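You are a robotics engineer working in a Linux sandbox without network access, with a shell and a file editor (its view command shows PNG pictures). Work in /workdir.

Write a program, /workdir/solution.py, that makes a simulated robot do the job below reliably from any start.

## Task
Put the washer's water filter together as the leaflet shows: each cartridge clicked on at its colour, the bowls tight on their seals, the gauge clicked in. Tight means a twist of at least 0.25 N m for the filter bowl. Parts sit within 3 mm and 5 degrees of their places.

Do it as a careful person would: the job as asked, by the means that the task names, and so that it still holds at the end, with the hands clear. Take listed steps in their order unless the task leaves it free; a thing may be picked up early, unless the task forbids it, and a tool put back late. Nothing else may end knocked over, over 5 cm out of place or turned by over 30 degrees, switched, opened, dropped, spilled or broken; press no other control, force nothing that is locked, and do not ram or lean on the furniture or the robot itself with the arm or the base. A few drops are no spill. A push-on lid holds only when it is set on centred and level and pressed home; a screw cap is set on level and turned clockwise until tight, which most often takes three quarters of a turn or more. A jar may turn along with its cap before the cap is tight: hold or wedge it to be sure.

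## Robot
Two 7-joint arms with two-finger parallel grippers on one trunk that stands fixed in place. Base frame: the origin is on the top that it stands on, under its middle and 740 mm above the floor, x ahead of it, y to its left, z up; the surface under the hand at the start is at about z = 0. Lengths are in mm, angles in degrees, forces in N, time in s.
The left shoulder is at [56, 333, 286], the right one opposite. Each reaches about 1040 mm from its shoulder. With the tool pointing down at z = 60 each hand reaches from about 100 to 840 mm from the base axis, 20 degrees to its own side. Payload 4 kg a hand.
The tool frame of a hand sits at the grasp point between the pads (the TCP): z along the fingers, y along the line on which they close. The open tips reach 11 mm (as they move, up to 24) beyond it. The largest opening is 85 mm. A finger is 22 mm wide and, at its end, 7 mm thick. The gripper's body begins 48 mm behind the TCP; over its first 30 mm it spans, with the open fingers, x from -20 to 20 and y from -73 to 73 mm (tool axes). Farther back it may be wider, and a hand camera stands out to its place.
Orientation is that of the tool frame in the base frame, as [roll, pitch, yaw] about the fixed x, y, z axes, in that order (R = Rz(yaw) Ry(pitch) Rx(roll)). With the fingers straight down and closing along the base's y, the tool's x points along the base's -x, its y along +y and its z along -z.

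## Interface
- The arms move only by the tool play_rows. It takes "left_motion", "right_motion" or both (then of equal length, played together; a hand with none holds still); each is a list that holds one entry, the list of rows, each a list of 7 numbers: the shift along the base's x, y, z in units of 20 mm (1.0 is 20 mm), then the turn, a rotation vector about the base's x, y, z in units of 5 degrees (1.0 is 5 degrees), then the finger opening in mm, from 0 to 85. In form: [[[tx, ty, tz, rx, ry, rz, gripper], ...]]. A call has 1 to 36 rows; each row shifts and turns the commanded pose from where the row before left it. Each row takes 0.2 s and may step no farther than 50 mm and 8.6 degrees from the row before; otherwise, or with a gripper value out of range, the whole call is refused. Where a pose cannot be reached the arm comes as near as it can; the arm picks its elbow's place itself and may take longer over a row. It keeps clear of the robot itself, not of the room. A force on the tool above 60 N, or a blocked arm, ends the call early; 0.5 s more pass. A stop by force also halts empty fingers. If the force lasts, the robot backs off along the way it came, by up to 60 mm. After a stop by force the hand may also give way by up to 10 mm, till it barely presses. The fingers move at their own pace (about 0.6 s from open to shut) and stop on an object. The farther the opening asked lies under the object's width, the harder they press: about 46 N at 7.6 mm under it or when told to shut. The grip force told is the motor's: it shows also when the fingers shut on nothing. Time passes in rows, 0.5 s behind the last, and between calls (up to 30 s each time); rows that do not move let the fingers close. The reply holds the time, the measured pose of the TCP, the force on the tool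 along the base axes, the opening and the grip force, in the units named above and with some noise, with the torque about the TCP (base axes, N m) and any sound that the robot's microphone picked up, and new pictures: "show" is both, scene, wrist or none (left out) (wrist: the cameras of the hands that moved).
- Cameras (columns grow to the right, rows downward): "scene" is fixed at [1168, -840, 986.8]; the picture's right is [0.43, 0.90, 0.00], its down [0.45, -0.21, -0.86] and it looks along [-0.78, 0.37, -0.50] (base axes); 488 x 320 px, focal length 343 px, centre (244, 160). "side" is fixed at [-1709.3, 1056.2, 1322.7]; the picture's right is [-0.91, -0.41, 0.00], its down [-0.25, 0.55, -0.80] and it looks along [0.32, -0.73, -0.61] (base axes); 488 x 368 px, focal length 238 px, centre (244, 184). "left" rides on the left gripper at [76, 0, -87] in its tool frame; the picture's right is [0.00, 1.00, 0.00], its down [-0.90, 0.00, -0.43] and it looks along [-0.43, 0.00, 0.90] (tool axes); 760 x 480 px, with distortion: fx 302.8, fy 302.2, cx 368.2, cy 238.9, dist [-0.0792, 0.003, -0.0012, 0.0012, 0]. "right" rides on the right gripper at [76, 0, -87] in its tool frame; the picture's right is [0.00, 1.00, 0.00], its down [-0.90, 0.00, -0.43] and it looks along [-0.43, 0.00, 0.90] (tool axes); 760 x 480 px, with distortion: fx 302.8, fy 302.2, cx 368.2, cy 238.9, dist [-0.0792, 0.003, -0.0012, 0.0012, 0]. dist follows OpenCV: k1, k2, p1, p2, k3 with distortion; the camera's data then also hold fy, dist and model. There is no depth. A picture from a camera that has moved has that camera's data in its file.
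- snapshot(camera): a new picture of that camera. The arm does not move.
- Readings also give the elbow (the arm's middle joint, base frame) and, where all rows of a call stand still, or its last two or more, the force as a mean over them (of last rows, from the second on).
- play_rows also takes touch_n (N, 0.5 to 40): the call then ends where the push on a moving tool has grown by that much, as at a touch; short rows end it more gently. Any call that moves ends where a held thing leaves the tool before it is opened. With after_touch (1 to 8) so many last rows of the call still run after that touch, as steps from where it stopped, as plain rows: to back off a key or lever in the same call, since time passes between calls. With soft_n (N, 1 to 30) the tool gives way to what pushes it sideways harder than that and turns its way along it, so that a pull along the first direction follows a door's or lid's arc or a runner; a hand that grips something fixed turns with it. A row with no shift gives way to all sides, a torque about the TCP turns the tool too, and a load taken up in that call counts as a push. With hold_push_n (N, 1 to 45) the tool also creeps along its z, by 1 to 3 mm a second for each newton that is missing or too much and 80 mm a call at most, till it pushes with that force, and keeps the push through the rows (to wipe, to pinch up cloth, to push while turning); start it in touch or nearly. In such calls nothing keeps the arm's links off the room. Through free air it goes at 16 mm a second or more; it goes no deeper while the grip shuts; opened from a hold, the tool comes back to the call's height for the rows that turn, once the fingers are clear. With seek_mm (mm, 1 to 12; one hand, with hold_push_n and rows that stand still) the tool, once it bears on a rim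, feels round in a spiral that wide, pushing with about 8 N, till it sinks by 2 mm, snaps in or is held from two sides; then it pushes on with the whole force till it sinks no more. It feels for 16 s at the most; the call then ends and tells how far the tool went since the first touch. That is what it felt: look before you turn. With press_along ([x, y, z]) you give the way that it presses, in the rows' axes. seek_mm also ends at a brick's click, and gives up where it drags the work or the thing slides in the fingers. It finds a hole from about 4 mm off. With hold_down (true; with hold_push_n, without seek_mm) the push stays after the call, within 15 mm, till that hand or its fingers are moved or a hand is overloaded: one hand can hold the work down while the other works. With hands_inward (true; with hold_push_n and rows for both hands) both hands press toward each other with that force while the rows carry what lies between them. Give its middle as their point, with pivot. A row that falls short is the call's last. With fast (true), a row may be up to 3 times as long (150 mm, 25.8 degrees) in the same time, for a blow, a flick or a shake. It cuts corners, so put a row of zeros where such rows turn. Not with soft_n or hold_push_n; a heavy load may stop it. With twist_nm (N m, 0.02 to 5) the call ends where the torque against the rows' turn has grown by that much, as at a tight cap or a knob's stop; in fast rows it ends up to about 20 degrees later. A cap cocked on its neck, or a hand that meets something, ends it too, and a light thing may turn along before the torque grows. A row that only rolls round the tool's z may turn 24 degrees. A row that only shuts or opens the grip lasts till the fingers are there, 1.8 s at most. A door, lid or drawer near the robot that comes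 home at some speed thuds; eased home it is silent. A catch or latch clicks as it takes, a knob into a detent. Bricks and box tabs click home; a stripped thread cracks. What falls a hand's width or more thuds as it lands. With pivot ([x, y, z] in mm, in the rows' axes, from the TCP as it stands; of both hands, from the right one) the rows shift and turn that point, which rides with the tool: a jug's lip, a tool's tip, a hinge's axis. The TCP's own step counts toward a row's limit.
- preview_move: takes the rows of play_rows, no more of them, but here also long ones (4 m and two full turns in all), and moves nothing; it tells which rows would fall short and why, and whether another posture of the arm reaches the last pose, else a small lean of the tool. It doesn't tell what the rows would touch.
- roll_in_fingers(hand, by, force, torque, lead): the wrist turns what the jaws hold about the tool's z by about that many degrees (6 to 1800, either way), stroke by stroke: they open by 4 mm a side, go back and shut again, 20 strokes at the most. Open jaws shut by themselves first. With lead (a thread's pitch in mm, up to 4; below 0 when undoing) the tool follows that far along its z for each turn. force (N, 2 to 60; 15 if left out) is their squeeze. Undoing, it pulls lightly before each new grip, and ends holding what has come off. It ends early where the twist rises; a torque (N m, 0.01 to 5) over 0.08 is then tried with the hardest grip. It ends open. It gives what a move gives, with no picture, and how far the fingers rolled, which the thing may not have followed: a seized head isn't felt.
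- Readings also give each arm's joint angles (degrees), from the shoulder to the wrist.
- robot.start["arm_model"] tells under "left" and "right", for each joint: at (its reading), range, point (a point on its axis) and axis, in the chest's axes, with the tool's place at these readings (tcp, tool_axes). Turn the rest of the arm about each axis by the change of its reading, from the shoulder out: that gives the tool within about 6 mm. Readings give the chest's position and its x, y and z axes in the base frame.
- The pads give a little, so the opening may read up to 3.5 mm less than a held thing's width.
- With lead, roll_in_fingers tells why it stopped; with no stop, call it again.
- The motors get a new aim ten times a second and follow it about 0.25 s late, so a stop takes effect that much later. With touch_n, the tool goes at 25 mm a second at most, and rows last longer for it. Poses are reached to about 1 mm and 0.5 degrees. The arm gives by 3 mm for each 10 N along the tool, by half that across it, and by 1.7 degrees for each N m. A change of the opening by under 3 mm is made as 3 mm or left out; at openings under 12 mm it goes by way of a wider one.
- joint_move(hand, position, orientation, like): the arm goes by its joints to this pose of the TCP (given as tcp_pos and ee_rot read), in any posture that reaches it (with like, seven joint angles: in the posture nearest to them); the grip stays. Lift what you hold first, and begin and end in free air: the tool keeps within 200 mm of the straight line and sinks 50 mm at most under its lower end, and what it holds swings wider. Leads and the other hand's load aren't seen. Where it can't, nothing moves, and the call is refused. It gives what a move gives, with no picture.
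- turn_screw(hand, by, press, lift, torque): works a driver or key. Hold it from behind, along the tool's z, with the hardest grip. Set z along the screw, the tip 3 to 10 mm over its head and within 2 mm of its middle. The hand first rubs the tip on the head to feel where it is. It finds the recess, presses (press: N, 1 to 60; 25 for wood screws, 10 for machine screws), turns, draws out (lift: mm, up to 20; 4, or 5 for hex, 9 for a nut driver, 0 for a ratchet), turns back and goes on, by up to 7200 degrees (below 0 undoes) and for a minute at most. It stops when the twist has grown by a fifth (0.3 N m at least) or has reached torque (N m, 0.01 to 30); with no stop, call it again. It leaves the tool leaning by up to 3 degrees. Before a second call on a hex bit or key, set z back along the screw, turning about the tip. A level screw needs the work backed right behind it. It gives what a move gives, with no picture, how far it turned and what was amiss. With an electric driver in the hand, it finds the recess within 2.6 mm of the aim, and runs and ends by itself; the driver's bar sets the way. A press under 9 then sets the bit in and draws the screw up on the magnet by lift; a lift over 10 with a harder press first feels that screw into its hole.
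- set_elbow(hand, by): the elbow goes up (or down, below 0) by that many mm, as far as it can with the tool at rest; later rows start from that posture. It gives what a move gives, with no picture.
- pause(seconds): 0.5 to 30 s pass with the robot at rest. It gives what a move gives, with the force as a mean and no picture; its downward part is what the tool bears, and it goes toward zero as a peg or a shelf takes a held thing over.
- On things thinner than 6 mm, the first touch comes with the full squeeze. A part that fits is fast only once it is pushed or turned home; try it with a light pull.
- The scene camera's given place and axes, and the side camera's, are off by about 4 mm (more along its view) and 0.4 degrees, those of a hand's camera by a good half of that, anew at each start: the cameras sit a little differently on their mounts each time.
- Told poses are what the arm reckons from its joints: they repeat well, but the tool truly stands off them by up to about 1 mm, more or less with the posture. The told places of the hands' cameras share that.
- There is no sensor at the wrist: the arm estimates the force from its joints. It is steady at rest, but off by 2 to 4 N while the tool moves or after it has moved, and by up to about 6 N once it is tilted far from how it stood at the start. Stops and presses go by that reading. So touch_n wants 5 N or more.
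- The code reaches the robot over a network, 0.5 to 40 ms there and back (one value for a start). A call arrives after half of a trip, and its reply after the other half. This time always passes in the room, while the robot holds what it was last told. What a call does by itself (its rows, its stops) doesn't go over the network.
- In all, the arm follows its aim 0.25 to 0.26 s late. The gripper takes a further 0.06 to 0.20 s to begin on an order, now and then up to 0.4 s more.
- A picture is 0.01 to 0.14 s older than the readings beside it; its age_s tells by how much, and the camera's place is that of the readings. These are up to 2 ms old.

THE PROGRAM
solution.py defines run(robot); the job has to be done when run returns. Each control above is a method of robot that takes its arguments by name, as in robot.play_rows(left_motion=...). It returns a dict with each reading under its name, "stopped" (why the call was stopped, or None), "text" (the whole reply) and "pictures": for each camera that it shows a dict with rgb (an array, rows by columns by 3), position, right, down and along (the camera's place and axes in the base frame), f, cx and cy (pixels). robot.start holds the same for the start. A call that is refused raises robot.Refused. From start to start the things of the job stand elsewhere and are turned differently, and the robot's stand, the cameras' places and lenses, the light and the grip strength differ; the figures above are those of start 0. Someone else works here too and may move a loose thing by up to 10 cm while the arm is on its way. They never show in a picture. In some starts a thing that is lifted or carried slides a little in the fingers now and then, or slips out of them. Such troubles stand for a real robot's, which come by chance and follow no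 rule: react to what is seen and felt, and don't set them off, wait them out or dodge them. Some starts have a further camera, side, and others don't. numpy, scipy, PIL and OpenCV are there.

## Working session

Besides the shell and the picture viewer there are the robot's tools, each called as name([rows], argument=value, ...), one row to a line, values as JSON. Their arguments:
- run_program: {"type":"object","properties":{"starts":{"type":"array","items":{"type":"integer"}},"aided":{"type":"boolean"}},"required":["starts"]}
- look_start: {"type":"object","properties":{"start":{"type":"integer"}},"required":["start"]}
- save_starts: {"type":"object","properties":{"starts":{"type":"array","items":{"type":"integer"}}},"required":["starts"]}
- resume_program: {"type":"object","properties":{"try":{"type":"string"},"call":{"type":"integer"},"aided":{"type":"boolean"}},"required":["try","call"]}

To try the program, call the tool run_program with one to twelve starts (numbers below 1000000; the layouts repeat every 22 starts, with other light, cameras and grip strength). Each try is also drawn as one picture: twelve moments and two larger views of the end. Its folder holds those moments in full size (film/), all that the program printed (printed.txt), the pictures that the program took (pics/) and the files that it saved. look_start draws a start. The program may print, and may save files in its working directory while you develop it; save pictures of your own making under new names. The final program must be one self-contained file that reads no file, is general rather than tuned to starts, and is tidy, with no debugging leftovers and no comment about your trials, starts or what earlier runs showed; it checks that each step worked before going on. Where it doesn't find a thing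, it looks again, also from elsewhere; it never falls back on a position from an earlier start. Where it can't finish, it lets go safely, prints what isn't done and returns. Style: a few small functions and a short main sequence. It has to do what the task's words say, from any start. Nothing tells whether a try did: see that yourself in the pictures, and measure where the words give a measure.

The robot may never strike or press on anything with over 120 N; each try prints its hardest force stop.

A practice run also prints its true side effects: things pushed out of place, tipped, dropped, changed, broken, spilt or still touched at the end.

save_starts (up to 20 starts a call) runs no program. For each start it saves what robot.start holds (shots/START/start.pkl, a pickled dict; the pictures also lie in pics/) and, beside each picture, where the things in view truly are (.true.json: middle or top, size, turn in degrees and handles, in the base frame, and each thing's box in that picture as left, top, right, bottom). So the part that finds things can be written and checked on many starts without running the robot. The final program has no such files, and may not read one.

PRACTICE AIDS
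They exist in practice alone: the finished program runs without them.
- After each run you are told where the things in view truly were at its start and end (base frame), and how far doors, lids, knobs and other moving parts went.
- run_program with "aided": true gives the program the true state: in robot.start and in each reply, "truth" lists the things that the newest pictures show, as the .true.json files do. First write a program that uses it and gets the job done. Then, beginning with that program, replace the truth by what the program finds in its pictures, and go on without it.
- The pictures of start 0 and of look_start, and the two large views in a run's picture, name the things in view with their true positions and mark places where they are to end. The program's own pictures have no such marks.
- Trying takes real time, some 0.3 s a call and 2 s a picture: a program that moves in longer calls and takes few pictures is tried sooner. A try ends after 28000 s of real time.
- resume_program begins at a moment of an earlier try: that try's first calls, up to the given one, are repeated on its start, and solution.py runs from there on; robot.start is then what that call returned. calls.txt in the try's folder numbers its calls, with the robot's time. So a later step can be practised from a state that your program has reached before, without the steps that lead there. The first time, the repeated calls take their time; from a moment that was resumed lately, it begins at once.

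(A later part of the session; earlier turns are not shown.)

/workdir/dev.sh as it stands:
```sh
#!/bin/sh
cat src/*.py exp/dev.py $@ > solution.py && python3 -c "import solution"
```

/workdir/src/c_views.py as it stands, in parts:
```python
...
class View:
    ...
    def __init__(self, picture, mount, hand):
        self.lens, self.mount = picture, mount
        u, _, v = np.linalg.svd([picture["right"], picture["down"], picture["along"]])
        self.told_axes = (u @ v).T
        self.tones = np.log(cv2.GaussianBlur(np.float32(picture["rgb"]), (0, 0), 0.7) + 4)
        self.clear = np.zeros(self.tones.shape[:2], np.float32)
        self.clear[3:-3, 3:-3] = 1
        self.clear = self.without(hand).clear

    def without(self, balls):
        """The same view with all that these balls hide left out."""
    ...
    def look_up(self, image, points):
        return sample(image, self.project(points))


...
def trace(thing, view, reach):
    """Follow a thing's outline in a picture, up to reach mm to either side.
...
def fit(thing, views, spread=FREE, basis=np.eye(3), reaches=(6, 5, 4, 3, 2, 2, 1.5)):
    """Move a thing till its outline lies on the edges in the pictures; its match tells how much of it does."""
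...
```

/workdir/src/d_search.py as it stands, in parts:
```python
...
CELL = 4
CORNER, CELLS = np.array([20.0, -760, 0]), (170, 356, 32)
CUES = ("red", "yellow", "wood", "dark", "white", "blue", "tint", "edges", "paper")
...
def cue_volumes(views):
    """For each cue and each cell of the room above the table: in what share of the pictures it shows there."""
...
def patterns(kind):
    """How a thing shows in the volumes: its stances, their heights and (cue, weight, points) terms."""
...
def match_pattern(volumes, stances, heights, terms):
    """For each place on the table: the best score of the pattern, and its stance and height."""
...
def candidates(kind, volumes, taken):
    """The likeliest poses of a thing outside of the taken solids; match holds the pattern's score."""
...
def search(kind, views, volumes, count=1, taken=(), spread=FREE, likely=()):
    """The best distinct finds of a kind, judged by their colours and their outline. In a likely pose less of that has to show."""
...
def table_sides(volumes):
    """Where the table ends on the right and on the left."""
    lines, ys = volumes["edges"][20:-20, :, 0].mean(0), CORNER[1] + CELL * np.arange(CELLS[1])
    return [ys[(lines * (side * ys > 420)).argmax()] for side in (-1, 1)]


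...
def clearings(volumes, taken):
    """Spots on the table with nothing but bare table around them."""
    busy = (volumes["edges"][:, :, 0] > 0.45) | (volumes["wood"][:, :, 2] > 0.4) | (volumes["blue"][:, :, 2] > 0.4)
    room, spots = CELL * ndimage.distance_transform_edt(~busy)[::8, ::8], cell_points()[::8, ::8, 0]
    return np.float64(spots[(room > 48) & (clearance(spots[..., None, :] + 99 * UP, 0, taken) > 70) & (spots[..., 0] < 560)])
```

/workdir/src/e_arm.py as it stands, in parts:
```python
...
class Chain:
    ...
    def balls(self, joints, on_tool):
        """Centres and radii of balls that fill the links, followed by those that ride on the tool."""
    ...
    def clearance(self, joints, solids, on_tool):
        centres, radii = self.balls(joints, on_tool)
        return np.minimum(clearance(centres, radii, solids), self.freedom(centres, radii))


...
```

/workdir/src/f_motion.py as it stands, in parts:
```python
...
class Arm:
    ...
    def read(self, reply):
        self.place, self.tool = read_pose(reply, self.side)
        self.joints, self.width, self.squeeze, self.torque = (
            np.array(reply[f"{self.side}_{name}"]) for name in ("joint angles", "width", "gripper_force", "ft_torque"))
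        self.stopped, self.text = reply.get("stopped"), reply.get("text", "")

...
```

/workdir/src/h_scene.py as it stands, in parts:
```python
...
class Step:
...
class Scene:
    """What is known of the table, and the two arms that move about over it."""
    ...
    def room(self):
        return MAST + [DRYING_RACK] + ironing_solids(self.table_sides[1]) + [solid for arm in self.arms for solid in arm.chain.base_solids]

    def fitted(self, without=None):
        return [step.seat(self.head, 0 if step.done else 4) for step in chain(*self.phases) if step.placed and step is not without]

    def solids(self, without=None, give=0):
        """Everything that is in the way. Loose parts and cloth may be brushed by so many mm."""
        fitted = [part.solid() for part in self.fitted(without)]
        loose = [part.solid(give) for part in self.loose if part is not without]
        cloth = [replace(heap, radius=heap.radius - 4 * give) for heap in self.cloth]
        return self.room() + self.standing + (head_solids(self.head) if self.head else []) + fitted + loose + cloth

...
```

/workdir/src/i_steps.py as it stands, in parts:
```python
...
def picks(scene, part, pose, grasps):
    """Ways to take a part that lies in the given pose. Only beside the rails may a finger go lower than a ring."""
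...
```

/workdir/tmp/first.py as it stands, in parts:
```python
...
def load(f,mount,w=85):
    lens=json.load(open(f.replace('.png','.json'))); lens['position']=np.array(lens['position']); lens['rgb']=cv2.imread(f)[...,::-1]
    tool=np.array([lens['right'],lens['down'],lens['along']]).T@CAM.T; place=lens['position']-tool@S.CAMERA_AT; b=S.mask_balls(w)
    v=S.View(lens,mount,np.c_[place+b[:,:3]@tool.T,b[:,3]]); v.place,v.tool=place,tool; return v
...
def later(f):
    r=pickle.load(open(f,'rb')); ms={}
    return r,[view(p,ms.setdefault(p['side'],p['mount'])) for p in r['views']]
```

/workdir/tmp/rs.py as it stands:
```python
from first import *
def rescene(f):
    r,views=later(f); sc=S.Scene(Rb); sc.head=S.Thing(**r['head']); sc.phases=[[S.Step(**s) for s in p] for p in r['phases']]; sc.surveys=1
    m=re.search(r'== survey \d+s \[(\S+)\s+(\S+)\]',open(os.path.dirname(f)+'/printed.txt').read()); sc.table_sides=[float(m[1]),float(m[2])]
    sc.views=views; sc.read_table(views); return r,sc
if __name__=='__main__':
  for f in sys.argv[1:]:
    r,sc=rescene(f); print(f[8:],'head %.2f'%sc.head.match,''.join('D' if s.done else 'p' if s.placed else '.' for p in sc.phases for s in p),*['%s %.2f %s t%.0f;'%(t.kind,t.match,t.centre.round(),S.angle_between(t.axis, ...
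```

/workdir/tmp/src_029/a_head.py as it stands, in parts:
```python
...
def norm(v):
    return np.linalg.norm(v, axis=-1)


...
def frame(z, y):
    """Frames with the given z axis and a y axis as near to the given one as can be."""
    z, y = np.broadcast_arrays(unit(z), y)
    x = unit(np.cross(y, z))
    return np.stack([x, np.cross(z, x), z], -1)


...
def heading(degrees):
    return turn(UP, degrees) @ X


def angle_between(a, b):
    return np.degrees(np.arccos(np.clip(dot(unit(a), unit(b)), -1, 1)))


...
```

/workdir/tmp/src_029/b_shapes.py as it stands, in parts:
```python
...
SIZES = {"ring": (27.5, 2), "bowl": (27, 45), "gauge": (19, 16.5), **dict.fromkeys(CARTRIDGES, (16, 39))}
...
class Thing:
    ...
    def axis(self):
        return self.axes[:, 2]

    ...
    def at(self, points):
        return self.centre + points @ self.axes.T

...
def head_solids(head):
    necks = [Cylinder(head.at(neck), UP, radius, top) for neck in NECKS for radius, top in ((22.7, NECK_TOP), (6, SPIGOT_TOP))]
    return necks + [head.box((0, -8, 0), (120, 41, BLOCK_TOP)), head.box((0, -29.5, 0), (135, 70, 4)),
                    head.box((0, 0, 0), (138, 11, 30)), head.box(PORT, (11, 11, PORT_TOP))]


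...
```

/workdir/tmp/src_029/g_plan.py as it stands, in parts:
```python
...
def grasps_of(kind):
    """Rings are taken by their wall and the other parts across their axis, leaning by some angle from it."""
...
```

```bash
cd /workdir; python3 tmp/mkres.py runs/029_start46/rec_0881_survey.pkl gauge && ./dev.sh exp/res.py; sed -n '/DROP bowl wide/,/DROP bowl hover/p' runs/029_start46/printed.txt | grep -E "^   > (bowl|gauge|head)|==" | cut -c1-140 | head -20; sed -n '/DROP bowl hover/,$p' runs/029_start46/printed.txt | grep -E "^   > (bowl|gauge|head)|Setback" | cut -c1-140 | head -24
```

```text
== clear_hands t1836
== survey 26s [-632.  560.] [ 0. -1.  0.] 
   > head m0.87 at[230.4 -39.2  30. ] tilt0.0 err[ 0.4 -0.2  0. ] truetilt0 
   > bowl m0.82 at[ 378.6 -322.7   34.8] tilt90.0 err[-1.4 -0.7  0.8] truetilt89 
   > bowl m0.86 at[ 199.3 -386.9   36.1] tilt104.1 err[-0.7 -0.9  0.1] truetilt105 
   > bowl m0.78 at[74.5 19.2 26.3] tilt90.0 err[-0.5 -1.8 -0.7] truetilt90 
   > gauge m0.80 at[ 222.1 -287.3   24.1] tilt0.0 err[-0.9 -0.3 -0.9] truetilt0 
== pick_up t1944 bowl left cost6 open68 tilt18 place[ 369.2 -322.5   41.4]
== set_on t1995 bowl
== screw_tight t2035 bowl
== feel_top t2136 bowl
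== pick_up t2150 bowl right cost49 open68 tilt57 place[ 169.5 -398.8   38.4]
== set_on t2179 bowl
Setback: the bowl slipped out of the fingers
   > head m0.83 at[230.4 -40.9  30. ] tilt0.0 err[0.4 0.1 0. ] truetilt0 
   > bowl m0.50 at[ 537.1 -156.6   64.8] tilt96.4 err[ 284.1 -133.6  -20.2] truetilt0 
   > gauge m0.80 at[ 222.  -287.3   23.9] tilt0.0 err[-1.  -0.3 -1.1] truetilt0 
Setback: no arm can take the bowl
   > head m0.85 at[230.4 -41.   30. ] tilt0.0 err[0.4 0.  0. ] truetilt0 
   > gauge m0.78 at[ 222.5 -287.3   23.9] tilt0.0 err[-0.5 -0.3 -1.1] truetilt0 
Setback: the bowl was not found
   > head m0.85 at[230.2 -41.   30. ] tilt0.0 err[0.2 0.  0. ] truetilt0 
   > gauge m0.83 at[ 222.  -287.4   24.3] tilt0.0 err[-1.  -0.4 -0.7] truetilt0 
Setback: the bowl was not found
   > head m0.84 at[230.4 -40.9  30. ] tilt0.0 err[0.4 0.1 0. ] truetilt0 
   > gauge m0.83 at[ 221.8 -287.3   24. ] tilt0.0 err[-1.2 -0.3 -1. ] truetilt0 
Setback: the bowl was not found
   > head m0.83 at[230.4 -41.   30. ] tilt0.0 err[0.4 0.  0. ] truetilt0 
   > gauge m0.80 at[ 222.2 -287.5   24.1] tilt0.0 err[-0.8 -0.5 -0.9] truetilt0 
Setback: the bowl was not found
   > head m0.84 at[230.4 -40.7  30. ] tilt0.0 err[0.4 0.3 0. ] truetilt0 
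   > gauge m0.83 at[ 222.  -287.1   24. ] tilt0.0 err[-1.  -0.1 -1. ] truetilt0 
Setback: the bowl was not found
   > head m0.87 at[230.2 -40.8  30. ] tilt0.0 err[0.2 0.2 0. ] truetilt0 
   > gauge m0.81 at[ 222.  -287.3   24. ] tilt0.0 err[-1.  -0.3 -1. ] truetilt0 
Setback: the bowl was not found
```

resume_program(try="029_start46", call=831, aided=true)

```text
start 46: the program ran to its end; ended at 3397 s after 339 calls; force stops 0; side effects: none; picture: runs/032_start46/film.png
truly, at the start (base frame, mm): filter head middle [230.0, -39.0, 30.0], turned -52.0 degrees; seal ring middle [235.0, 316.0, 19.0], turned -87.0 degrees; seal ring middle [239.0, 244.0, 19.0], turned -87.0 degrees; seal ring middle [242.0, 172.0, 19.0], turned -87.0 degrees; sediment cartridge middle [454.0, 204.0, 16.0], turned 149.0 degrees; filter bowl middle [380.0, -329.0, 35.0], turned 99.0 degrees; carbon cartridge middle [442.0, 250.0, 16.0], turned 134.0 degrees; filter bowl middle [342.0, -410.0, 35.0], turned -58.0 degrees; resin cartridge middle [357.0, 176.0, 24.0], turned -150.0 degrees; filter bowl middle [209.0, -394.0, 35.0], turned 98.0 degrees; pressure gauge middle [223.0, -287.0, 25.0], turned 21.0 degrees; filter leaflet middle [573.0, -9.0, 133.0], turned -86.0 degrees; seal board middle [284.0, 246.0, 9.0], turned -87.0 degrees; blue shorts middle [539.0, -399.0, 33.0], its own corners (two of the hem, then the upper outer ends) [[493.0, -389.0, 1.0], [502.0, -519.0, 1.0], [607.0, -517.0, 6.0], [632.0, -369.0, 2.0]], the middle of its top edge [559.0, -475.0, 1.0], 18% lying open; bowl board middle [292.0, -351.0, 11.0], turned -96.0 degrees
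truly, at the end (base frame, mm): filter head middle [230.0, -41.0, 30.0], turned -52.0 degrees; seal ring middle [305.0, -89.0, 38.0], turned 139.0 degrees; seal ring middle [254.0, -22.0, 38.0], turned -17.0 degrees; seal ring middle [201.0, 45.0, 38.0], turned -3.0 degrees; sediment cartridge middle [202.0, 45.0, 75.0], turned -98.0 degrees; filter bowl middle [202.0, 45.0, 85.0], turned 40.0 degrees; carbon cartridge middle [377.0, -53.0, 39.0], turned -93.0 degrees; filter bowl middle [34.0, 226.0, 27.0], turned -137.0 degrees; resin cartridge middle [306.0, -89.0, 75.0], turned 36.0 degrees; filter bowl middle [45.0, -68.0, 27.0], turned 133.0 degrees; pressure gauge middle [215.0, -313.0, 27.0], turned -3.0 degrees; blue shorts middle [539.0, -399.0, 33.0], its own corners (two of the hem, then the upper outer ends) [[493.0, -389.0, 1.0], [502.0, -519.0, 1.0], [607.0, -517.0, 6.0], [632.0, -369.0, 2.0]], the middle of its top edge [559.0, -475.0, 1.0], 18% lying open; bowl board middle [292.0, -351.0, 11.0], turned -96.0 degrees; seal board middle [284.0, 246.0, 9.0], turned -87.0 degrees; iron middle [140.0, 770.0, 215.0], turned 70.0 degrees
truly, parts that move: iron heat dial turns from 0 (shut) to 270 (open) degrees: 0 at the start, 0 to 0 on the way, 0 at the end
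 F[2.8, -0.2, -1.6] Tz0.01 w85.0/0.0 q[93, 42, 112, 109, -38, 89, -154] dq1 
  #314 snap left
  #315 jm l t3298 p[321.6, 142.8, 250.6] F[2.3, 0.9, -0.9] Tz0.04 w85.0/0.1 q[97, 26, 86, 109, -25, 76, -2] dq2 
  #316 jm l t3306 p[291.1, 70.1, 250.3] F[2.2, 1.2, -2.2] Tz0.09 w85.0/0.1 q[96, 13, 58, 109, -12, 65, 151] dq7 
  #317 snap left
  #318 jm l t3316 p[367.9, 21.3, 250.8] F[1.5, 0.4, -0.9] Tz-0.04 w85.0/0.1 q[88, 32, 69, 94, -30, 76, -22] dq3 
  #319 snap left
  #320 jm l t3319 p[362.3, 269.9, 250.0] F[1.5, -1.6, -1.8] Tz-0.02 w85.0/0.0 q[79, 39, 109, 115, -37, 82, 26] dq2 
  #321 snap left
  #322 jm l t3323 p[406.7, 366.1, 237.5] F[2.0, -0.1, 0.2] Tz-0.08 w85.0/0.1 q[53, 48, 107, 111, -45, 87, -35] dq1 
  #323 jm l t3327 p[413.1, 491.6, 209.6] F[1.5, -0.8, -0.7] Tz0.02 w85.0/0.1 q[26, 60, 108, 107, -56, 96, -93] dq0 
  #324 jm r t3335 p[248.5, -526.3, 250.0] F[-0.3, 0.4, -3.2] Tz-0.05 w83.5/0.0 q[-27, -1, 19, 119, 1, 62, -148] dq19 
  #325 snap right
  #326 jm r t3341 p[288.7, -459.1, 269.9] F[-0.3, 3.1, -3.4] Tz-0.04 w83.5/0.1 q[3, -6, 28, 119, 5, 65, -51] dq4 
  #327 jm r t3346 p[308.4, -387.3, 281.5] F[-1.1, 0.3, -2.5] Tz-0.04 w83.5/0.1 q[35, -11, 40, 119, 9, 68, 46] dq3 
  #328 jm r t3352 p[307.7, -314.6, 280.4] F[1.2, 0.8, -1.9] Tz-0.02 w83.5/0.0 q[74, -16, 56, 119, 14, 71, 141] dq1 
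  #329 snap right
  #330 jm r t3354 p[319.1, -214.3, 285.5] F[-2.0, 2.2, 0.4] Tz-0.01 w83.5/0.1 q[58, -5, 28, 115, 7, 66, 148] dq0 
  #331 jm r t3356 p[293.8, -109.5, 249.7] F[-2.3, 1.8, -1.8] Tz-0.13 w83.5/0.1 q[47, 6, 4, 112, 0, 62, 156] dq3 
  #332 snap right
  #333 jm r t3365 p[366.9, -124.5, 250.1] F[-0.4, 1.6, -3.0] Tz-0.05 w83.5/0.0 q[34, 12, 0, 104, 0, 64, -8] dq0 
  #334 snap right
  #335 jm r t3367 p[349.9, -323.0, 279.9] F[-1.6, 2.4, -2.9] Tz-0.07 w83.5/0.1 q[9, -1, 8, 112, 0, 68, -2] dq7 
  #336 snap right
  #337 jm r t3369 p[327.3, -458.9, 249.9] F[-0.6, 1.8, -2.7] Tz0.07 w83.5/0.1 q[-24, 3, 2, 115, 0, 62, 10] dq2 
  #338 snap right
== survey 26s [-632.  560.] [0. 0. 0.] 
   > head m0.90 at[230.6 -40.3  30. ] tilt0.0 err[0.6 0.7 0. ] truetilt0 
   > gauge m0.79 at[ 214.8 -313.6   26.9] tilt90.0 err[-0.2 -0.6 -0.1] truetilt90 
   > leaflet [array([565.7, -10.3, 119.9]), array([615.3,  -7.1,  70. ])]
== choose 0s []
Setback: the bowl was not found
== withdraw t3369
== clear_hands t3369
== clear_hands t3369
  #339 jm r t3397 p[400.8, -399.2, 289.9] F[-0.6, 1.4, -1.6] Tz-0.1 w83.5/0.0 q[-16, 7, -5, 102, 1, 71, 10] dq4 
Not done: bowl, bowl, gauge
END t 3397.2
```

```bash
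cd /workdir && grep -n -E "^==|Setback|^   > (bowl|twist|held|find)|thud|snap[^ ]|crack" runs/032_start46/printed.txt | cut -c1-210 | head -70
```

```text
3:== clear_hands t0
47:== survey 28s [-632.  560.] [0. 0. 0.] 
51:== choose 0s []
52:Setback: the bowl was not found
53:== clear_hands t2317
96:== survey 31s [-632.  560.] [0. 0. 0.] 
100:== choose 0s []
101:Setback: the bowl was not found
102:== clear_hands t2480
147:== survey 28s [-632.  560.] [0. 0. 0.] 
151:== choose 0s []
152:Setback: the bowl was not found
153:== clear_hands t2635
185:== survey 27s [-632.  560.] [0. 0. 0.] 
189:== choose 0s []
190:Setback: the bowl was not found
191:== clear_hands t2744
234:== survey 27s [-632.  560.] [0. 0. 0.] 
238:== choose 0s []
239:Setback: the bowl was not found
240:== clear_hands t2892
287:== survey 28s [-632.  560.] [0. 0. 0.] 
291:== choose 0s []
292:Setback: the bowl was not found
293:== clear_hands t3038
334:== survey 25s [-632.  560.] [0. 0. 0.] 
338:== choose 0s []
339:Setback: the bowl was not found
340:== clear_hands t3194
391:== survey 26s [-632.  560.] [0. 0. 0.] 
395:== choose 0s []
396:Setback: the bowl was not found
397:== withdraw t3369
398:== clear_hands t3369
399:== clear_hands t3369
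```

```bash
cd /workdir && sed -n '1,6p;47,50p' runs/032_start46/printed.txt | cut -c1-200; sed -n '828,834p' runs/029_start46/calls.txt | cut -c1-160; ls runs/032_start46/film
```

```text
AT left [  22.1   23.1   55.    93.2  -19.6   74.  -143.7] [-69.   48.6 -79.1  87.3  47.8  83.6 -11.9]
AT right [ 19.2  25.8 -21.8  82.2   9.7  73.8 138.3] [-20.4  28.1 -43.8  98.1  -1.6  74.6 -31. ]
== clear_hands t0
  #1 jm r t2216 p[471.5, -398.0, 294.0] F[-2.0, 1.7, -2.5] Tz-0.1 w83.5/0.1 q[-41, 21, -44, 89, 15, 76, -5] dq3 
  #2 rows[0.0, 0.0, 0.0]r0o85 l t2217 p[467.5, 555.9, 229.3] F[1.0, -0.6, -1.2] Tz0.0 w85.0/0.2  
  #3 jm l t2220 p[377.7, 593.8, 262.7] F[2.4, -0.7, -0.9] Tz-0.03 w85.0/0.0 q[-70, 30, -62, 94, 39, 81, 32] dq2 
== survey 28s [-632.  560.] [0. 0. 0.] 
   > head m0.85 at[230.2 -40.5  30. ] tilt0.0 err[0.2 0.5 0. ] truetilt0 
   > gauge m0.76 at[ 214.4 -314.    26.2] tilt90.0 err[-0.6 -1.  -0.8] truetilt90 
   > leaflet [array([565.7,  -9.3, 119.9]), array([615.3,  -6.1,  70. ])]
828 2192.7 s play_rows
829 2194.1 s play_rows
830 2195.6 s play_rows
831 2198.6 s joint_move
832 2200.6 s joint_move
833 2201.9 s play_rows
834 2206.6 s joint_move
00_0s.png
01_69s.png
02_162s.png
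03_268s.png
04_470s.png
05_749s.png
06_1169s.png
07_1442s.png
08_1781s.png
09_2209s.png
10_2772s.png
11_3397s.png
```

View /workdir/runs/032_start46/film.png

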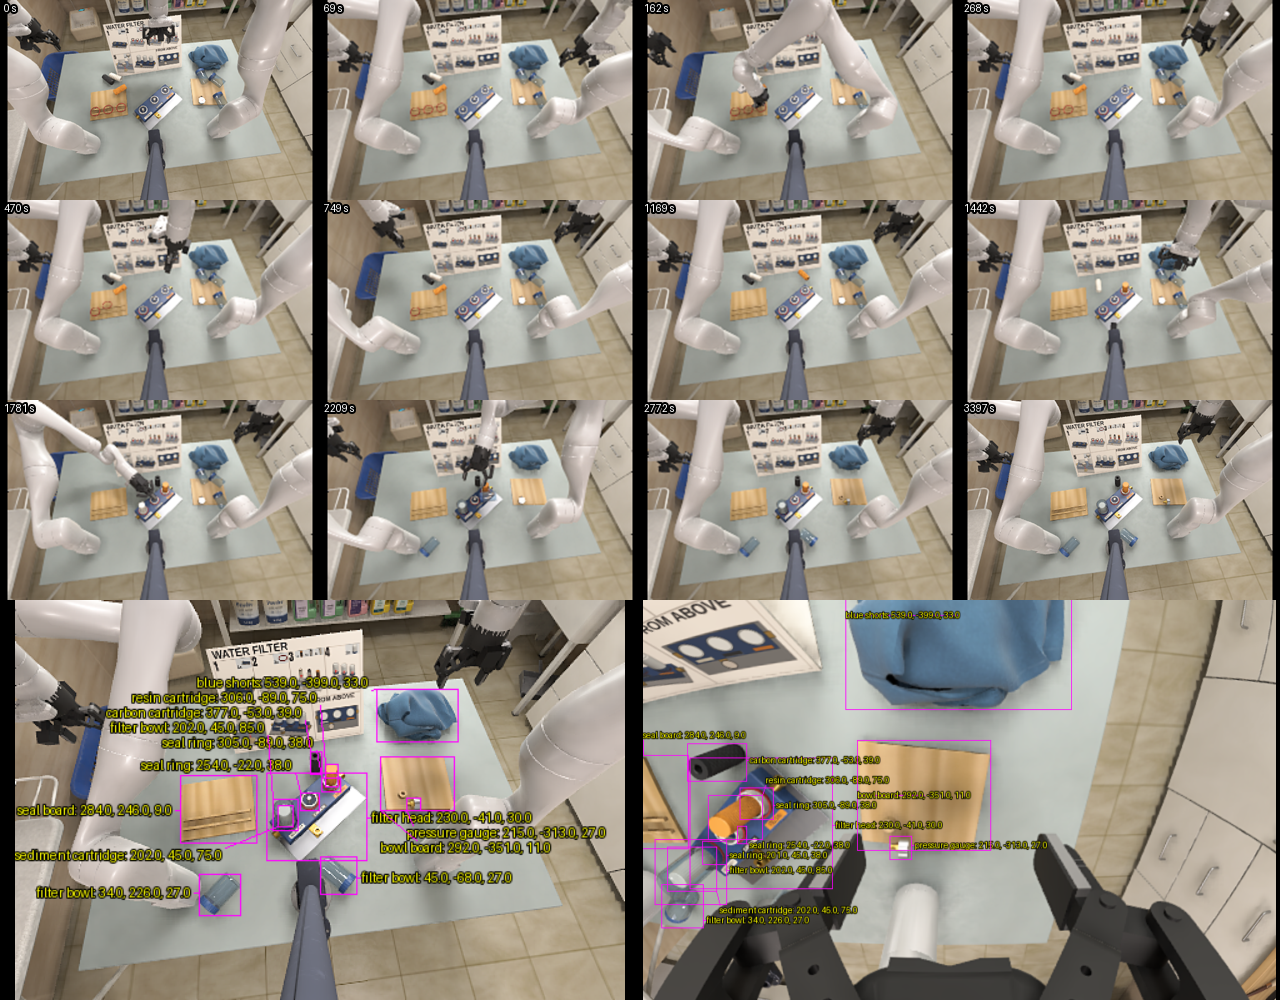

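```bash
cd /workdir; cat > tmp/slips.py <<'EOF'
import re,sys,glob
for f in sys.argv[1:]:
    L=open(f).read().split('\n'); lifts=0; last=''
    for i,l in enumerate(L):
        if l.startswith('== pick_up'): lifts+=1
        m=re.match(r'Setback: the (\w+) slipped',l)
        if m:
            call=next(x for x in L[i::-1] if x.startswith('  #')); drop='DROP' in L[i-1]
            j=next((j for j in range(i,len(L)) if L[j].startswith('== survey')),None); out=[]
            for x in L[j+1:j+14] if j else []:
                if x.startswith('   > '+m[1]): out.append(re.search(r'at(\[.*?\]) tilt(\d+)',x).expand(r'\1t\2'))
                if not x.startswith('   >'): break
            print(f[5:16],'lift',lifts,m[1],'D' if drop else 'REAL',call.split()[1][:4],re.search(r' p(\[.*?\])',call)[1] if ' p[' in call else '',' '.join(re.sub(r'\s+',' ',o) for o in out) if m[1]!='ring' else '')
EOF
python3 tmp/slips.py runs/01[6-9]*/printed.txt runs/02*/printed.txt | cut -c1-170
```

```text
018_start25 lift 12 gauge REAL jm [207.5, -94.7, 195.2] 
018_start3/ lift 11 gauge REAL jm [5.8, -112.7, 442.6] [ 119.8 -193.4 17.2]t90
018_start9/ lift 11 gauge REAL jm [177.9, -193.8, 215.6] 
021_start30 lift 4 ring REAL rows [243.3, 367.1, 98.9] 
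021_start30 lift 13 ring REAL rows [277.4, 385.4, 81.3] 
024_start28 lift 1 ring REAL jm [240.0, 9.0, 161.9] 
024_start31 lift 5 sediment REAL jm [343.8, 50.0, 148.2] [ 437.1 -113. 16.4]t90
024_start31 lift 6 carbon REAL rows [394.5, 266.2, 120.7] [406.4 263.5 15. ]t90
024_start32 lift 4 carbon REAL jm [279.6, 121.2, 201.8] [214.1 105.3 16.5]t90
024_start32 lift 5 carbon REAL jm [189.4, -80.8, 197.8] [ 171. -188.8 15.9]t90
024_start32 lift 6 resin REAL rows [407.9, 155.7, 139.5] [391.3 126.2 39.1]t0
024_start32 lift 12 bowl REAL rows [324.7, -375.9, 117.6] [ 344.8 -360.5 34.6]t90 [ 436. -276.4 26.5]t90
024_start47 lift 1 ring REAL jm [247.3, 111.3, 180.7] 
027_start12 lift 1 ring REAL rows [311.1, -39.8, 128.8] 
027_start13 lift 4 carbon REAL rows [289.9, 293.4, 121.8] [298.8 309.5 23.8]t90
027_start14 lift 2 ring REAL jm [269.2, 224.6, 176.7] 
027_start15 lift 3 ring REAL jm [307.5, 239.5, 187.3] 
028_start44 lift 5 sediment REAL jm [342.7, 166.2, 148.4] [333.3 223.9 23.6]t90
028_start69 lift 1 ring REAL rows [212.5, 38.2, 93.4] 
029_start46 lift 1 ring D rows [211.3, 53.3, 197.2] 
029_start46 lift 2 ring REAL rows [245.2, 219.2, 107.8] 
029_start46 lift 3 ring D rows [280.5, -8.1, 100.7] 
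029_start46 lift 4 ring D rows [310.5, -16.3, 199.1] 
029_start46 lift 6 resin D rows [361.4, -72.9, 217.5] [434.1 -98. 16.4]t90
029_start46 lift 9 carbon D rows [226.2, -10.0, 220.4] [90.1 3. 19. ]t96
029_start46 lift 11 carbon D rows [241.6, -19.5, 218.6] [374.4 118.2 15.7]t90
029_start46 lift 13 bowl D rows [168.3, 64.7, 229.4] [ 378.6 -322.7 34.8]t90 [ 199.3 -386.9 36.1]t104 [74.5 19.2 26.3]t90
029_start46 lift 15 bowl D rows [259.0, -25.6, 233.3] [ 537.1 -156.6 64.8]t96
029_start51 lift 1 ring D rows [154.5, -25.0, 198.4] 
029_start51 lift 2 ring D rows [248.5, -14.1, 99.6] 
029_start51 lift 3 ring REAL jm [304.7, 6.0, 199.4] 
029_start51 lift 4 ring REAL rows [302.3, -107.6, 139.5] 
029_start51 lift 6 sediment D rows [150.9, -30.7, 157.0] [287.3 81.6 17.5]t90
029_start51 lift 9 resin D rows [308.2, 36.1, 135.8] [385.9 37.7 16.5]t90
029_start51 lift 13 carbon D rows [215.2, -3.8, 155.4] [ 329.6 -184.8 15.6]t90
029_start55 lift 1 ring D rows [161.1, -220.8, 199.3] 
029_start55 lift 3 ring D rows [231.6, -123.2, 100.1] 
029_start55 lift 4 ring D rows [296.0, -79.6, 101.5] 
029_start55 lift 6 resin D rows [300.9, -101.2, 152.0] [ 328.2 -300.1 15.4]t90
029_start55 lift 8 carbon D rows [221.4, -102.2, 218.5] [178.4 -31.6 14.8]t90
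029_start55 lift 11 resin D rows [415.8, -87.8, 220.9] [ 400.7 -187.5 15.8]t90
029_start55 lift 13 bowl D rows [135.8, -147.4, 191.1] [ 133. -451.2 29.9]t97 [ 249.4 -440.3 33.8]t90
```

```bash
cd /workdir/tmp && cat > x2.py <<'EOF'
from rs import *
r,sc=rescene(sys.argv[1]); sc.loose=[]
for kind in ('carbon','bowl'):
    g=S.grasps_of(kind); rad=S.SIZES[kind][0]
    for x in (-40,20,80,130):
        row=[]
        for y in (-440,-230,-160,-100,0,100,160,230,440):
            s=''
            for yaw in (0,90):
                p=S.Thing(kind,np.array([x,y,rad*1.]),S.frame(S.heading(yaw),S.UP))
                if S.clearance(p.balls()[:,:3]+[0,0,30],p.balls()[:,3]-6,sc.solids())<0: s+=' --'; continue
                w=S.picks(sc,p,p,g); s+='%3.0f'%min(min([v.cost+g.costs[k[1]] for k,v in w.items()],default=99),99)
            row.append(s)
        print(kind,'%4d'%x,'|'.join(row),flush=True)
EOF
timeout 570 python3 x2.py ../runs/029_start46/rec_0881_survey.pkl
```

```text
carbon  -40  24 33| 18 19| 17 17| 21 99| -- --| 19 29| 16 15| 17 17| 67 66
carbon   20  24 34| 37 33| 20 17| 31 --| -- --| 29 --| 19 16| 37 99| 76 99
carbon   80  24 33| 20 27| 17 16| 20 20| -- 99| 19 23| 16 15| 19 45| 23 53
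carbon  130  22 23| 18 19| 15 15| 23 22| 99 99| 99 25| 15 14| 18 17| 20 21
bowl  -40  38 26| 20 20| 14 24| 99 --| -- --| 99 --| 12 17| 19 25| 99 42
bowl   20  36 27| 32 24| 13 20| 31 --| -- --| 33 --| 12 20| 31 42| 57 49
bowl   80  20 27| 20 --| 13 15| 14 26| -- --| 17 19| 12 23| 18 --| 19 54
bowl  130  15 26| 13 16| 13 14| 19 22| -- 99| 35 20| 12 21| 12 26| 13 31
```

```bash
cd /workdir/tmp && cat > x3.py <<'EOF'
from first import *
ims=[]
for f in sys.argv[1:]:
    r,views=later(f)
    xs,ys=np.arange(-300,400,2.),np.arange(750,-750,-2.)
    P=np.stack(np.meshgrid(xs[::-1],ys,indexing='ij')+[np.zeros((len(xs),len(ys)))],-1) if False else np.array([[[x,y,0] for y in ys] for x in xs[::-1]])
    A=np.array([np.where(v.look_up(v.clear,P)[...,None]>0.99,np.exp(v.look_up(v.tones,P)),np.nan) for v in views])
    im=np.nan_to_num(np.nanmedian(A,0)).clip(0,255).astype(np.uint8); n=np.isfinite(A[...,0]).sum(0)
    for x in (-200,-100,0,100): cv2.line(im,(0,(398-x)//2),(15,(398-x)//2),(255,0,0),2)
    ims.append(np.hstack([im[...,::-1],cv2.applyColorMap(np.uint8(n*25),cv2.COLORMAP_JET)]))
cv2.imwrite('o.png',np.vstack(ims))
EOF
ls ../runs/032_start46/rec*survey.pkl | head -3; timeout 300 python3 x3.py $(ls ../runs/032_start46/rec*survey.pkl | head -1) ../runs/029_start55/rec_0263_survey.pkl 2>&1 | grep -v -i warn | tail -3
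```

```text
../runs/032_start46/rec_0043_survey.pkl
../runs/032_start46/rec_0085_survey.pkl
../runs/032_start46/rec_0129_survey.pkl
  im=np.nan_to_num(np.nanmedian(A,0)).clip(0,255).astype(np.uint8); n=np.isfinite(A[...,0]).sum(0)
```

View /workdir/tmp/o.png

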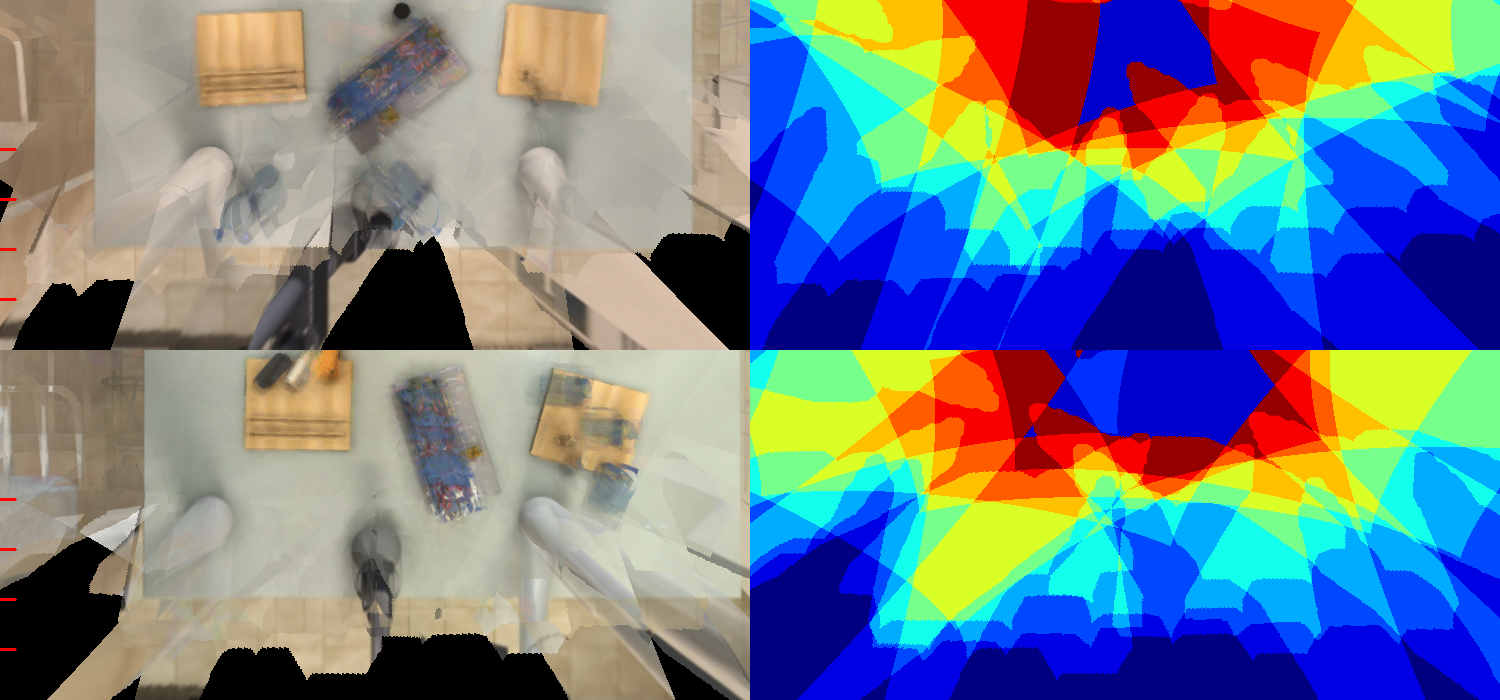

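```bash
cd /workdir && python3 - <<'EOF'
def sub(f,a,b):
    s=open(f).read(); assert s.count(a)==1,(f,a,s.count(a)); open(f,'w').write(s.replace(a,b))
sub('src/d_search.py','np.array([20.0, -760, 0]), (170, 356, 32)','np.array([-100.0, -760, 0]), (200, 356, 32)')
sub('src/d_search.py','volumes["edges"][20:-20, :, 0]','volumes["edges"][50:-20, :, 0]')
sub('src/d_search.py','(spots[..., 0] < 560)','(np.abs(spots[..., 0] - 330) < 230)')
EOF
cd tmp; timeout 570 python3 rs.py ../runs/032_start46/rec_0{043,085,129,160,202,248}*survey.pkl 2>&1 | tail; ls ../runs/032_start46/rec*
```

```text
032_start46/rec_0043_survey.pkl head 0.85 DDDDDDD... gauge 0.76 [ 214. -314.   26.] t90;
032_start46/rec_0085_survey.pkl head 0.89 DDDDDDD... bowl 0.74 [ 35. 225.  27.] t90; gauge 0.73 [ 215. -313.   26.] t90;
032_start46/rec_0129_survey.pkl head 0.84 DDDDDDD... gauge 0.84 [ 215. -314.   27.] t90;
032_start46/rec_0160_survey.pkl head 0.86 DDDDDDD... bowl 0.80 [ 35. 226.  27.] t90; gauge 0.74 [ 215. -314.   27.] t90;
032_start46/rec_0202_survey.pkl head 0.88 DDDDDDD... bowl 0.78 [ 35. 226.  26.] t90; bowl 0.70 [ 46. -67.  27.] t90; gauge 0.77 [ 214. -314.   27.] t90;
032_start46/rec_0248_survey.pkl head 0.86 DDDDDDD... gauge 0.78 [ 215. -313.   27.] t90;
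../runs/032_start46/rec_0043_survey.pkl
../runs/032_start46/rec_0085_survey.pkl
../runs/032_start46/rec_0129_survey.pkl
../runs/032_start46/rec_0160_survey.pkl
../runs/032_start46/rec_0202_survey.pkl
../runs/032_start46/rec_0248_survey.pkl
../runs/032_start46/rec_0288_survey.pkl
../runs/032_start46/rec_0338_survey.pkl
```

```bash
cd /workdir/tmp && cat > x4.py <<'EOF'
from rs import *
T=[S.Thing('bowl',np.array([34,226,27.]),S.frame(S.heading(a),S.UP)) for a in (0,)]
for f in sys.argv[1:]:
    r,views=later(f); sc=S.Scene(Rb); sc.head=S.Thing(**r['head']); sc.phases=[[S.Step(**s) for s in p] for p in r['phases']]; sc.table_sides=[-632,560]
    views=[v.without([b for p in sc.fitted() for b in p.balls()]) for v in views]; vol=S.cue_volumes(views)
    c=S.candidates('bowl',vol,sc.room()+S.head_solids(sc.head)); out=[]
    for t in ([34,226,27],[45,-68,27]):
        near=[x for x in c if S.norm(x.centre-t)<35]
        best=max((S.fit(S.Thing('bowl',np.array(t,float),S.frame(S.heading(a),S.UP)),views,S.CLOSE) for a in range(0,360,15)),key=lambda t:t.match)
        per=[len(S.trace(best,v,2)[0])>20 and round(S.fit(best,[v],np.array(S.CLOSE)/50,reaches=(1.5,)).match,1) for v in views]
        out.append('true %.2f yaw %.0f cands %s per %s'%(best.match,np.degrees(np.arctan2(best.axis[1],best.axis[0])),[(round(x.match,2),round(S.norm(x.centre-t)),round(S.angle_between(x.axis,best.axis)),round(S.fit(x,views).match,2)) for x in near],[p for p in per if p is not False]))
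    print(f[-15:],'min cand %.2f'%min(x.match for x in c),*out,sep='\n  ',flush=True)
EOF
timeout 570 python3 x4.py ../runs/032_start46/rec_0{043,085,129,248}*survey.pkl 2>&1 | sed 's/np.float64//g;s/np.float32//g' | tail -20
```

```text
0043_survey.pkl
  min cand 0.30
  true 0.73 yaw -46 cands [] per [(0.8), (0.8), (0.4), (0.9), (0.7), (0.7)]
  true 0.76 yaw 42 cands [] per [(0.8), (0.8), (0.8), (0.8), (0.8), (0.7)]
0085_survey.pkl
  min cand 0.28
  true 0.74 yaw -47 cands [((0.32), 31, 89, (0.21))] per [(0.8), (0.9), (0.6), (0.8), (0.8)]
  true 0.76 yaw 43 cands [] per [(0.9), (0.8), (0.7), (0.8), (0.8), (0.8), (0.8)]
0129_survey.pkl
  min cand 0.29
  true 0.69 yaw -46 cands [((0.31), 28, 90, (0.23))] per [(0.7), (0.8), (0.5), (0.7), (0.7)]
  true 0.78 yaw 44 cands [] per [(0.8), (0.7), (0.7)]
0248_survey.pkl
  min cand 0.31
  true 0.71 yaw -47 cands [] per [(0.8), (0.8), (0.5), (0.8), (0.7)]
  true 0.80 yaw 45 cands [] per [(0.9), (0.8), (0.9)]
```

```bash
cd /workdir/tmp && cat > x5.py <<'EOF'
from rs import *
ims=[]
for f in sys.argv[1:]:
    r,views=later(f); sc=S.Scene(Rb); sc.head=S.Thing(**r['head']); sc.phases=[[S.Step(**s) for s in p] for p in r['phases']]; sc.table_sides=[-632,560]
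    views=[v.without([b for p in sc.fitted() for b in p.balls()]) for v in views]; vol=S.cue_volumes(views); row=[]
    for st,h,terms in S.patterns('bowl')[1:]:
        best,ch,lv=S.match_pattern(vol,st,h,terms); row.append(best)
        for t in ([34,226,27],[45,-68,27]):
            i,j=np.int32((t-S.CORNER)[:2]/4); print(f[-15:],t,'%.2f'%best[i-2:i+3,j-2:j+3].max(),end='; ')
        print()
    row+=[vol['tint'][:,:,7],vol['blue'][:,:,7]]
    ims.append(np.vstack([np.hstack([cv2.resize(np.uint8(np.clip(b[::-1,::-1],0,1)*255),None,fx=2,fy=2) for b in row[k:k+2]]) for k in (0,2)]))
cv2.imwrite('o.png',cv2.applyColorMap(np.vstack(ims),cv2.COLORMAP_JET))
EOF
timeout 570 python3 x5.py ../runs/032_start46/rec_0043*survey.pkl 2>&1 | tail -20
```

```text
0043_survey.pkl [34, 226, 27] 0.40; 0043_survey.pkl [45, -68, 27] 0.52; 
0043_survey.pkl [34, 226, 27] 0.84; 0043_survey.pkl [45, -68, 27] 0.79; 
```

View /workdir/tmp/o.png

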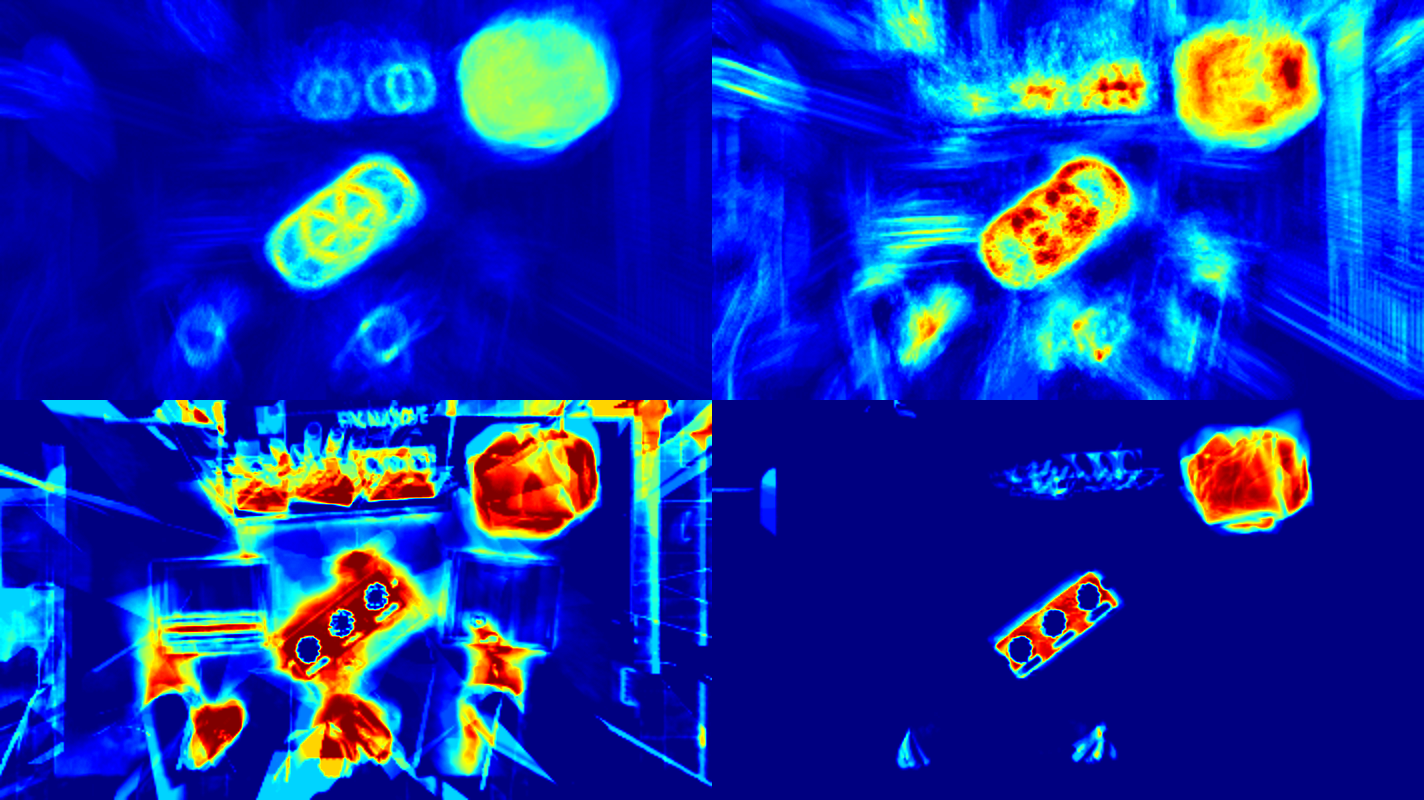

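```bash
cd /workdir/tmp && cat t7.py | head -40; cat lay.py | head -20; ls ../runs/*/rec_*survey.pkl | wc -l; python3 - <<'EOF'
import pickle
r=pickle.load(open('../runs/032_start46/rec_0043_survey.pkl','rb')); print([(t['name'],t['centre']) for t in r['truth']])
EOF
```

```text
import sys; sys.path.insert(0,'tmp')
from data import *
G=globals(); source(G,*'abcde')
NAME={'ring':'seal ring','bowl':'filter bowl','gauge':'pressure gauge','head':'filter head','leaflet':'filter leaflet'}
ims=[]; out={}
for f in [FS[int(a)] for a in sys.argv[1]]:
    V,M,T=survey(f,G); t0=time.time()
    def err(g):
        c=g.at(np.array({'leaflet':[99.5,0,133],'head':[0,-29.5,30]}.get(g.kind,[0,0,0.])))
        return f"{g.kind[:4]} {g.match:.2f}*{min(norm(c-t['centre']) for t in T if t['name']==NAME.get(g.kind,g.kind+' cartridge')):.0f}"
    vol=cue_volumes(V); h=calibrate(search('head',V,vol,spread=FLAT)[0],V,M); vol=cue_volumes(V)
    l=search('leaflet',V,vol,spread=(8,40,1e-3,1e-3,1e-3,3))[0]; r,e=table_sides(vol)
    taken=[l.box((100,0,0),(98,210,270)),h.box((0,-8,0),(138,41,50)),Box(np.array([0,e+500,0.]),np.eye(3),(2000,500,500)),Box(np.array([0,r-500,0.]),np.eye(3),(2000,500,500))]+MAST+[Cylinder(np.array([56,y,0.]),UP,50,300) for y in(333,-333)]
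    c=laundry(vol,taken); taken+=c
    P=[p for k,n in (('ring',3),('sediment',1),('carbon',1),('resin',1),('bowl',3),('gauge',1)) for p in search(k,V,vol,n,taken)]
    print(f[5:-11],' '.join(map(err,[h,l]+P)),r,e,[(x.centre[:2].tolist(),int(x.radius)) for x in c],''.join(k[0] for k in label_order(h,V)),round(time.time()-t0))
    sh=[]
    for p in P[3:6]:
        a,b=hole_shade(p,V),hole_shade(p.reversed(),V); sh.append(f"{p.kind[:4]} {p.axis[2]:.1f} "+'/'.join('-' if x is None else f'{x:.2f}' for x in(a,b)))
    print('      ',sh); out[f]=(h,l,P,r,e,c)
pickle.dump({f:([(t.kind,t.centre,t.axes) for t in [o[0],o[1]]+o[2]],o[3],o[4],[(x.centre,x.radius) for x in o[5]]) for f,o in out.items()},open('tmp/found.pkl','wb'))
import json,glob,numpy as np
def layout(i):
    T=[]
    for f in sorted(glob.glob(f'shots/{i}/pics/*.true.json')):
        d=json.load(open(f)); d=d if isinstance(d,list) else d.get('things',d)
        for t in d:
            if not any(t['name']==u['name'] and np.linalg.norm(np.subtract(t['centre'],u['centre']))<15 for u in T): T.append(t)
    return T
if __name__=='__main__':
    for i in range(11):
        T=layout(i); s=''
        for n in ('filter head','filter leaflet','seal board','bowl board','pressure gauge','blue shorts'):
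            for t in T:
                if t['name']==n: s+=f" {n.split()[0][:4]}{n.split()[1][:1]} {int(t['centre'][0])},{int(t['centre'][1])}@{int(t.get('yaw',0))}"
        print(i,s, sum('cartridge' in t['name'] for t in T), sum('filter bowl'==t['name'] for t in T))
167
[('filter head', [230.0, -41.0, 30.0]), ('seal ring', [305.0, -89.0, 38.0]), ('seal ring', [254.0, -22.0, 38.0]), ('seal ring', [201.0, 45.0, 38.0]), ('sediment cartridge', [202.0, 45.0, 75.0]), ('filter bowl', [202.0, 45.0, 85.0]), ('carbon cartridge', [377.0, -53.0, 39.0]), ('filter bowl', [34.0, 226.0, 27.0]), ('resin cartridge', [306.0, -89.0, 75.0]), ('filter bowl', [45.0, -68.0, 27.0]), ('pressure gauge', [215.0, -313.0, 27.0]), ('bowl board', [292.0, -351.0, 11.0]), ('blue shorts', [539.0, -399.0, 33.0]), ('seal board', [284.0, 246.0, 9.0]), ('iron heat dial', [145.0, 784.0, 218.0]), ('iron', [140.0, 770.0, 215.0])]
```

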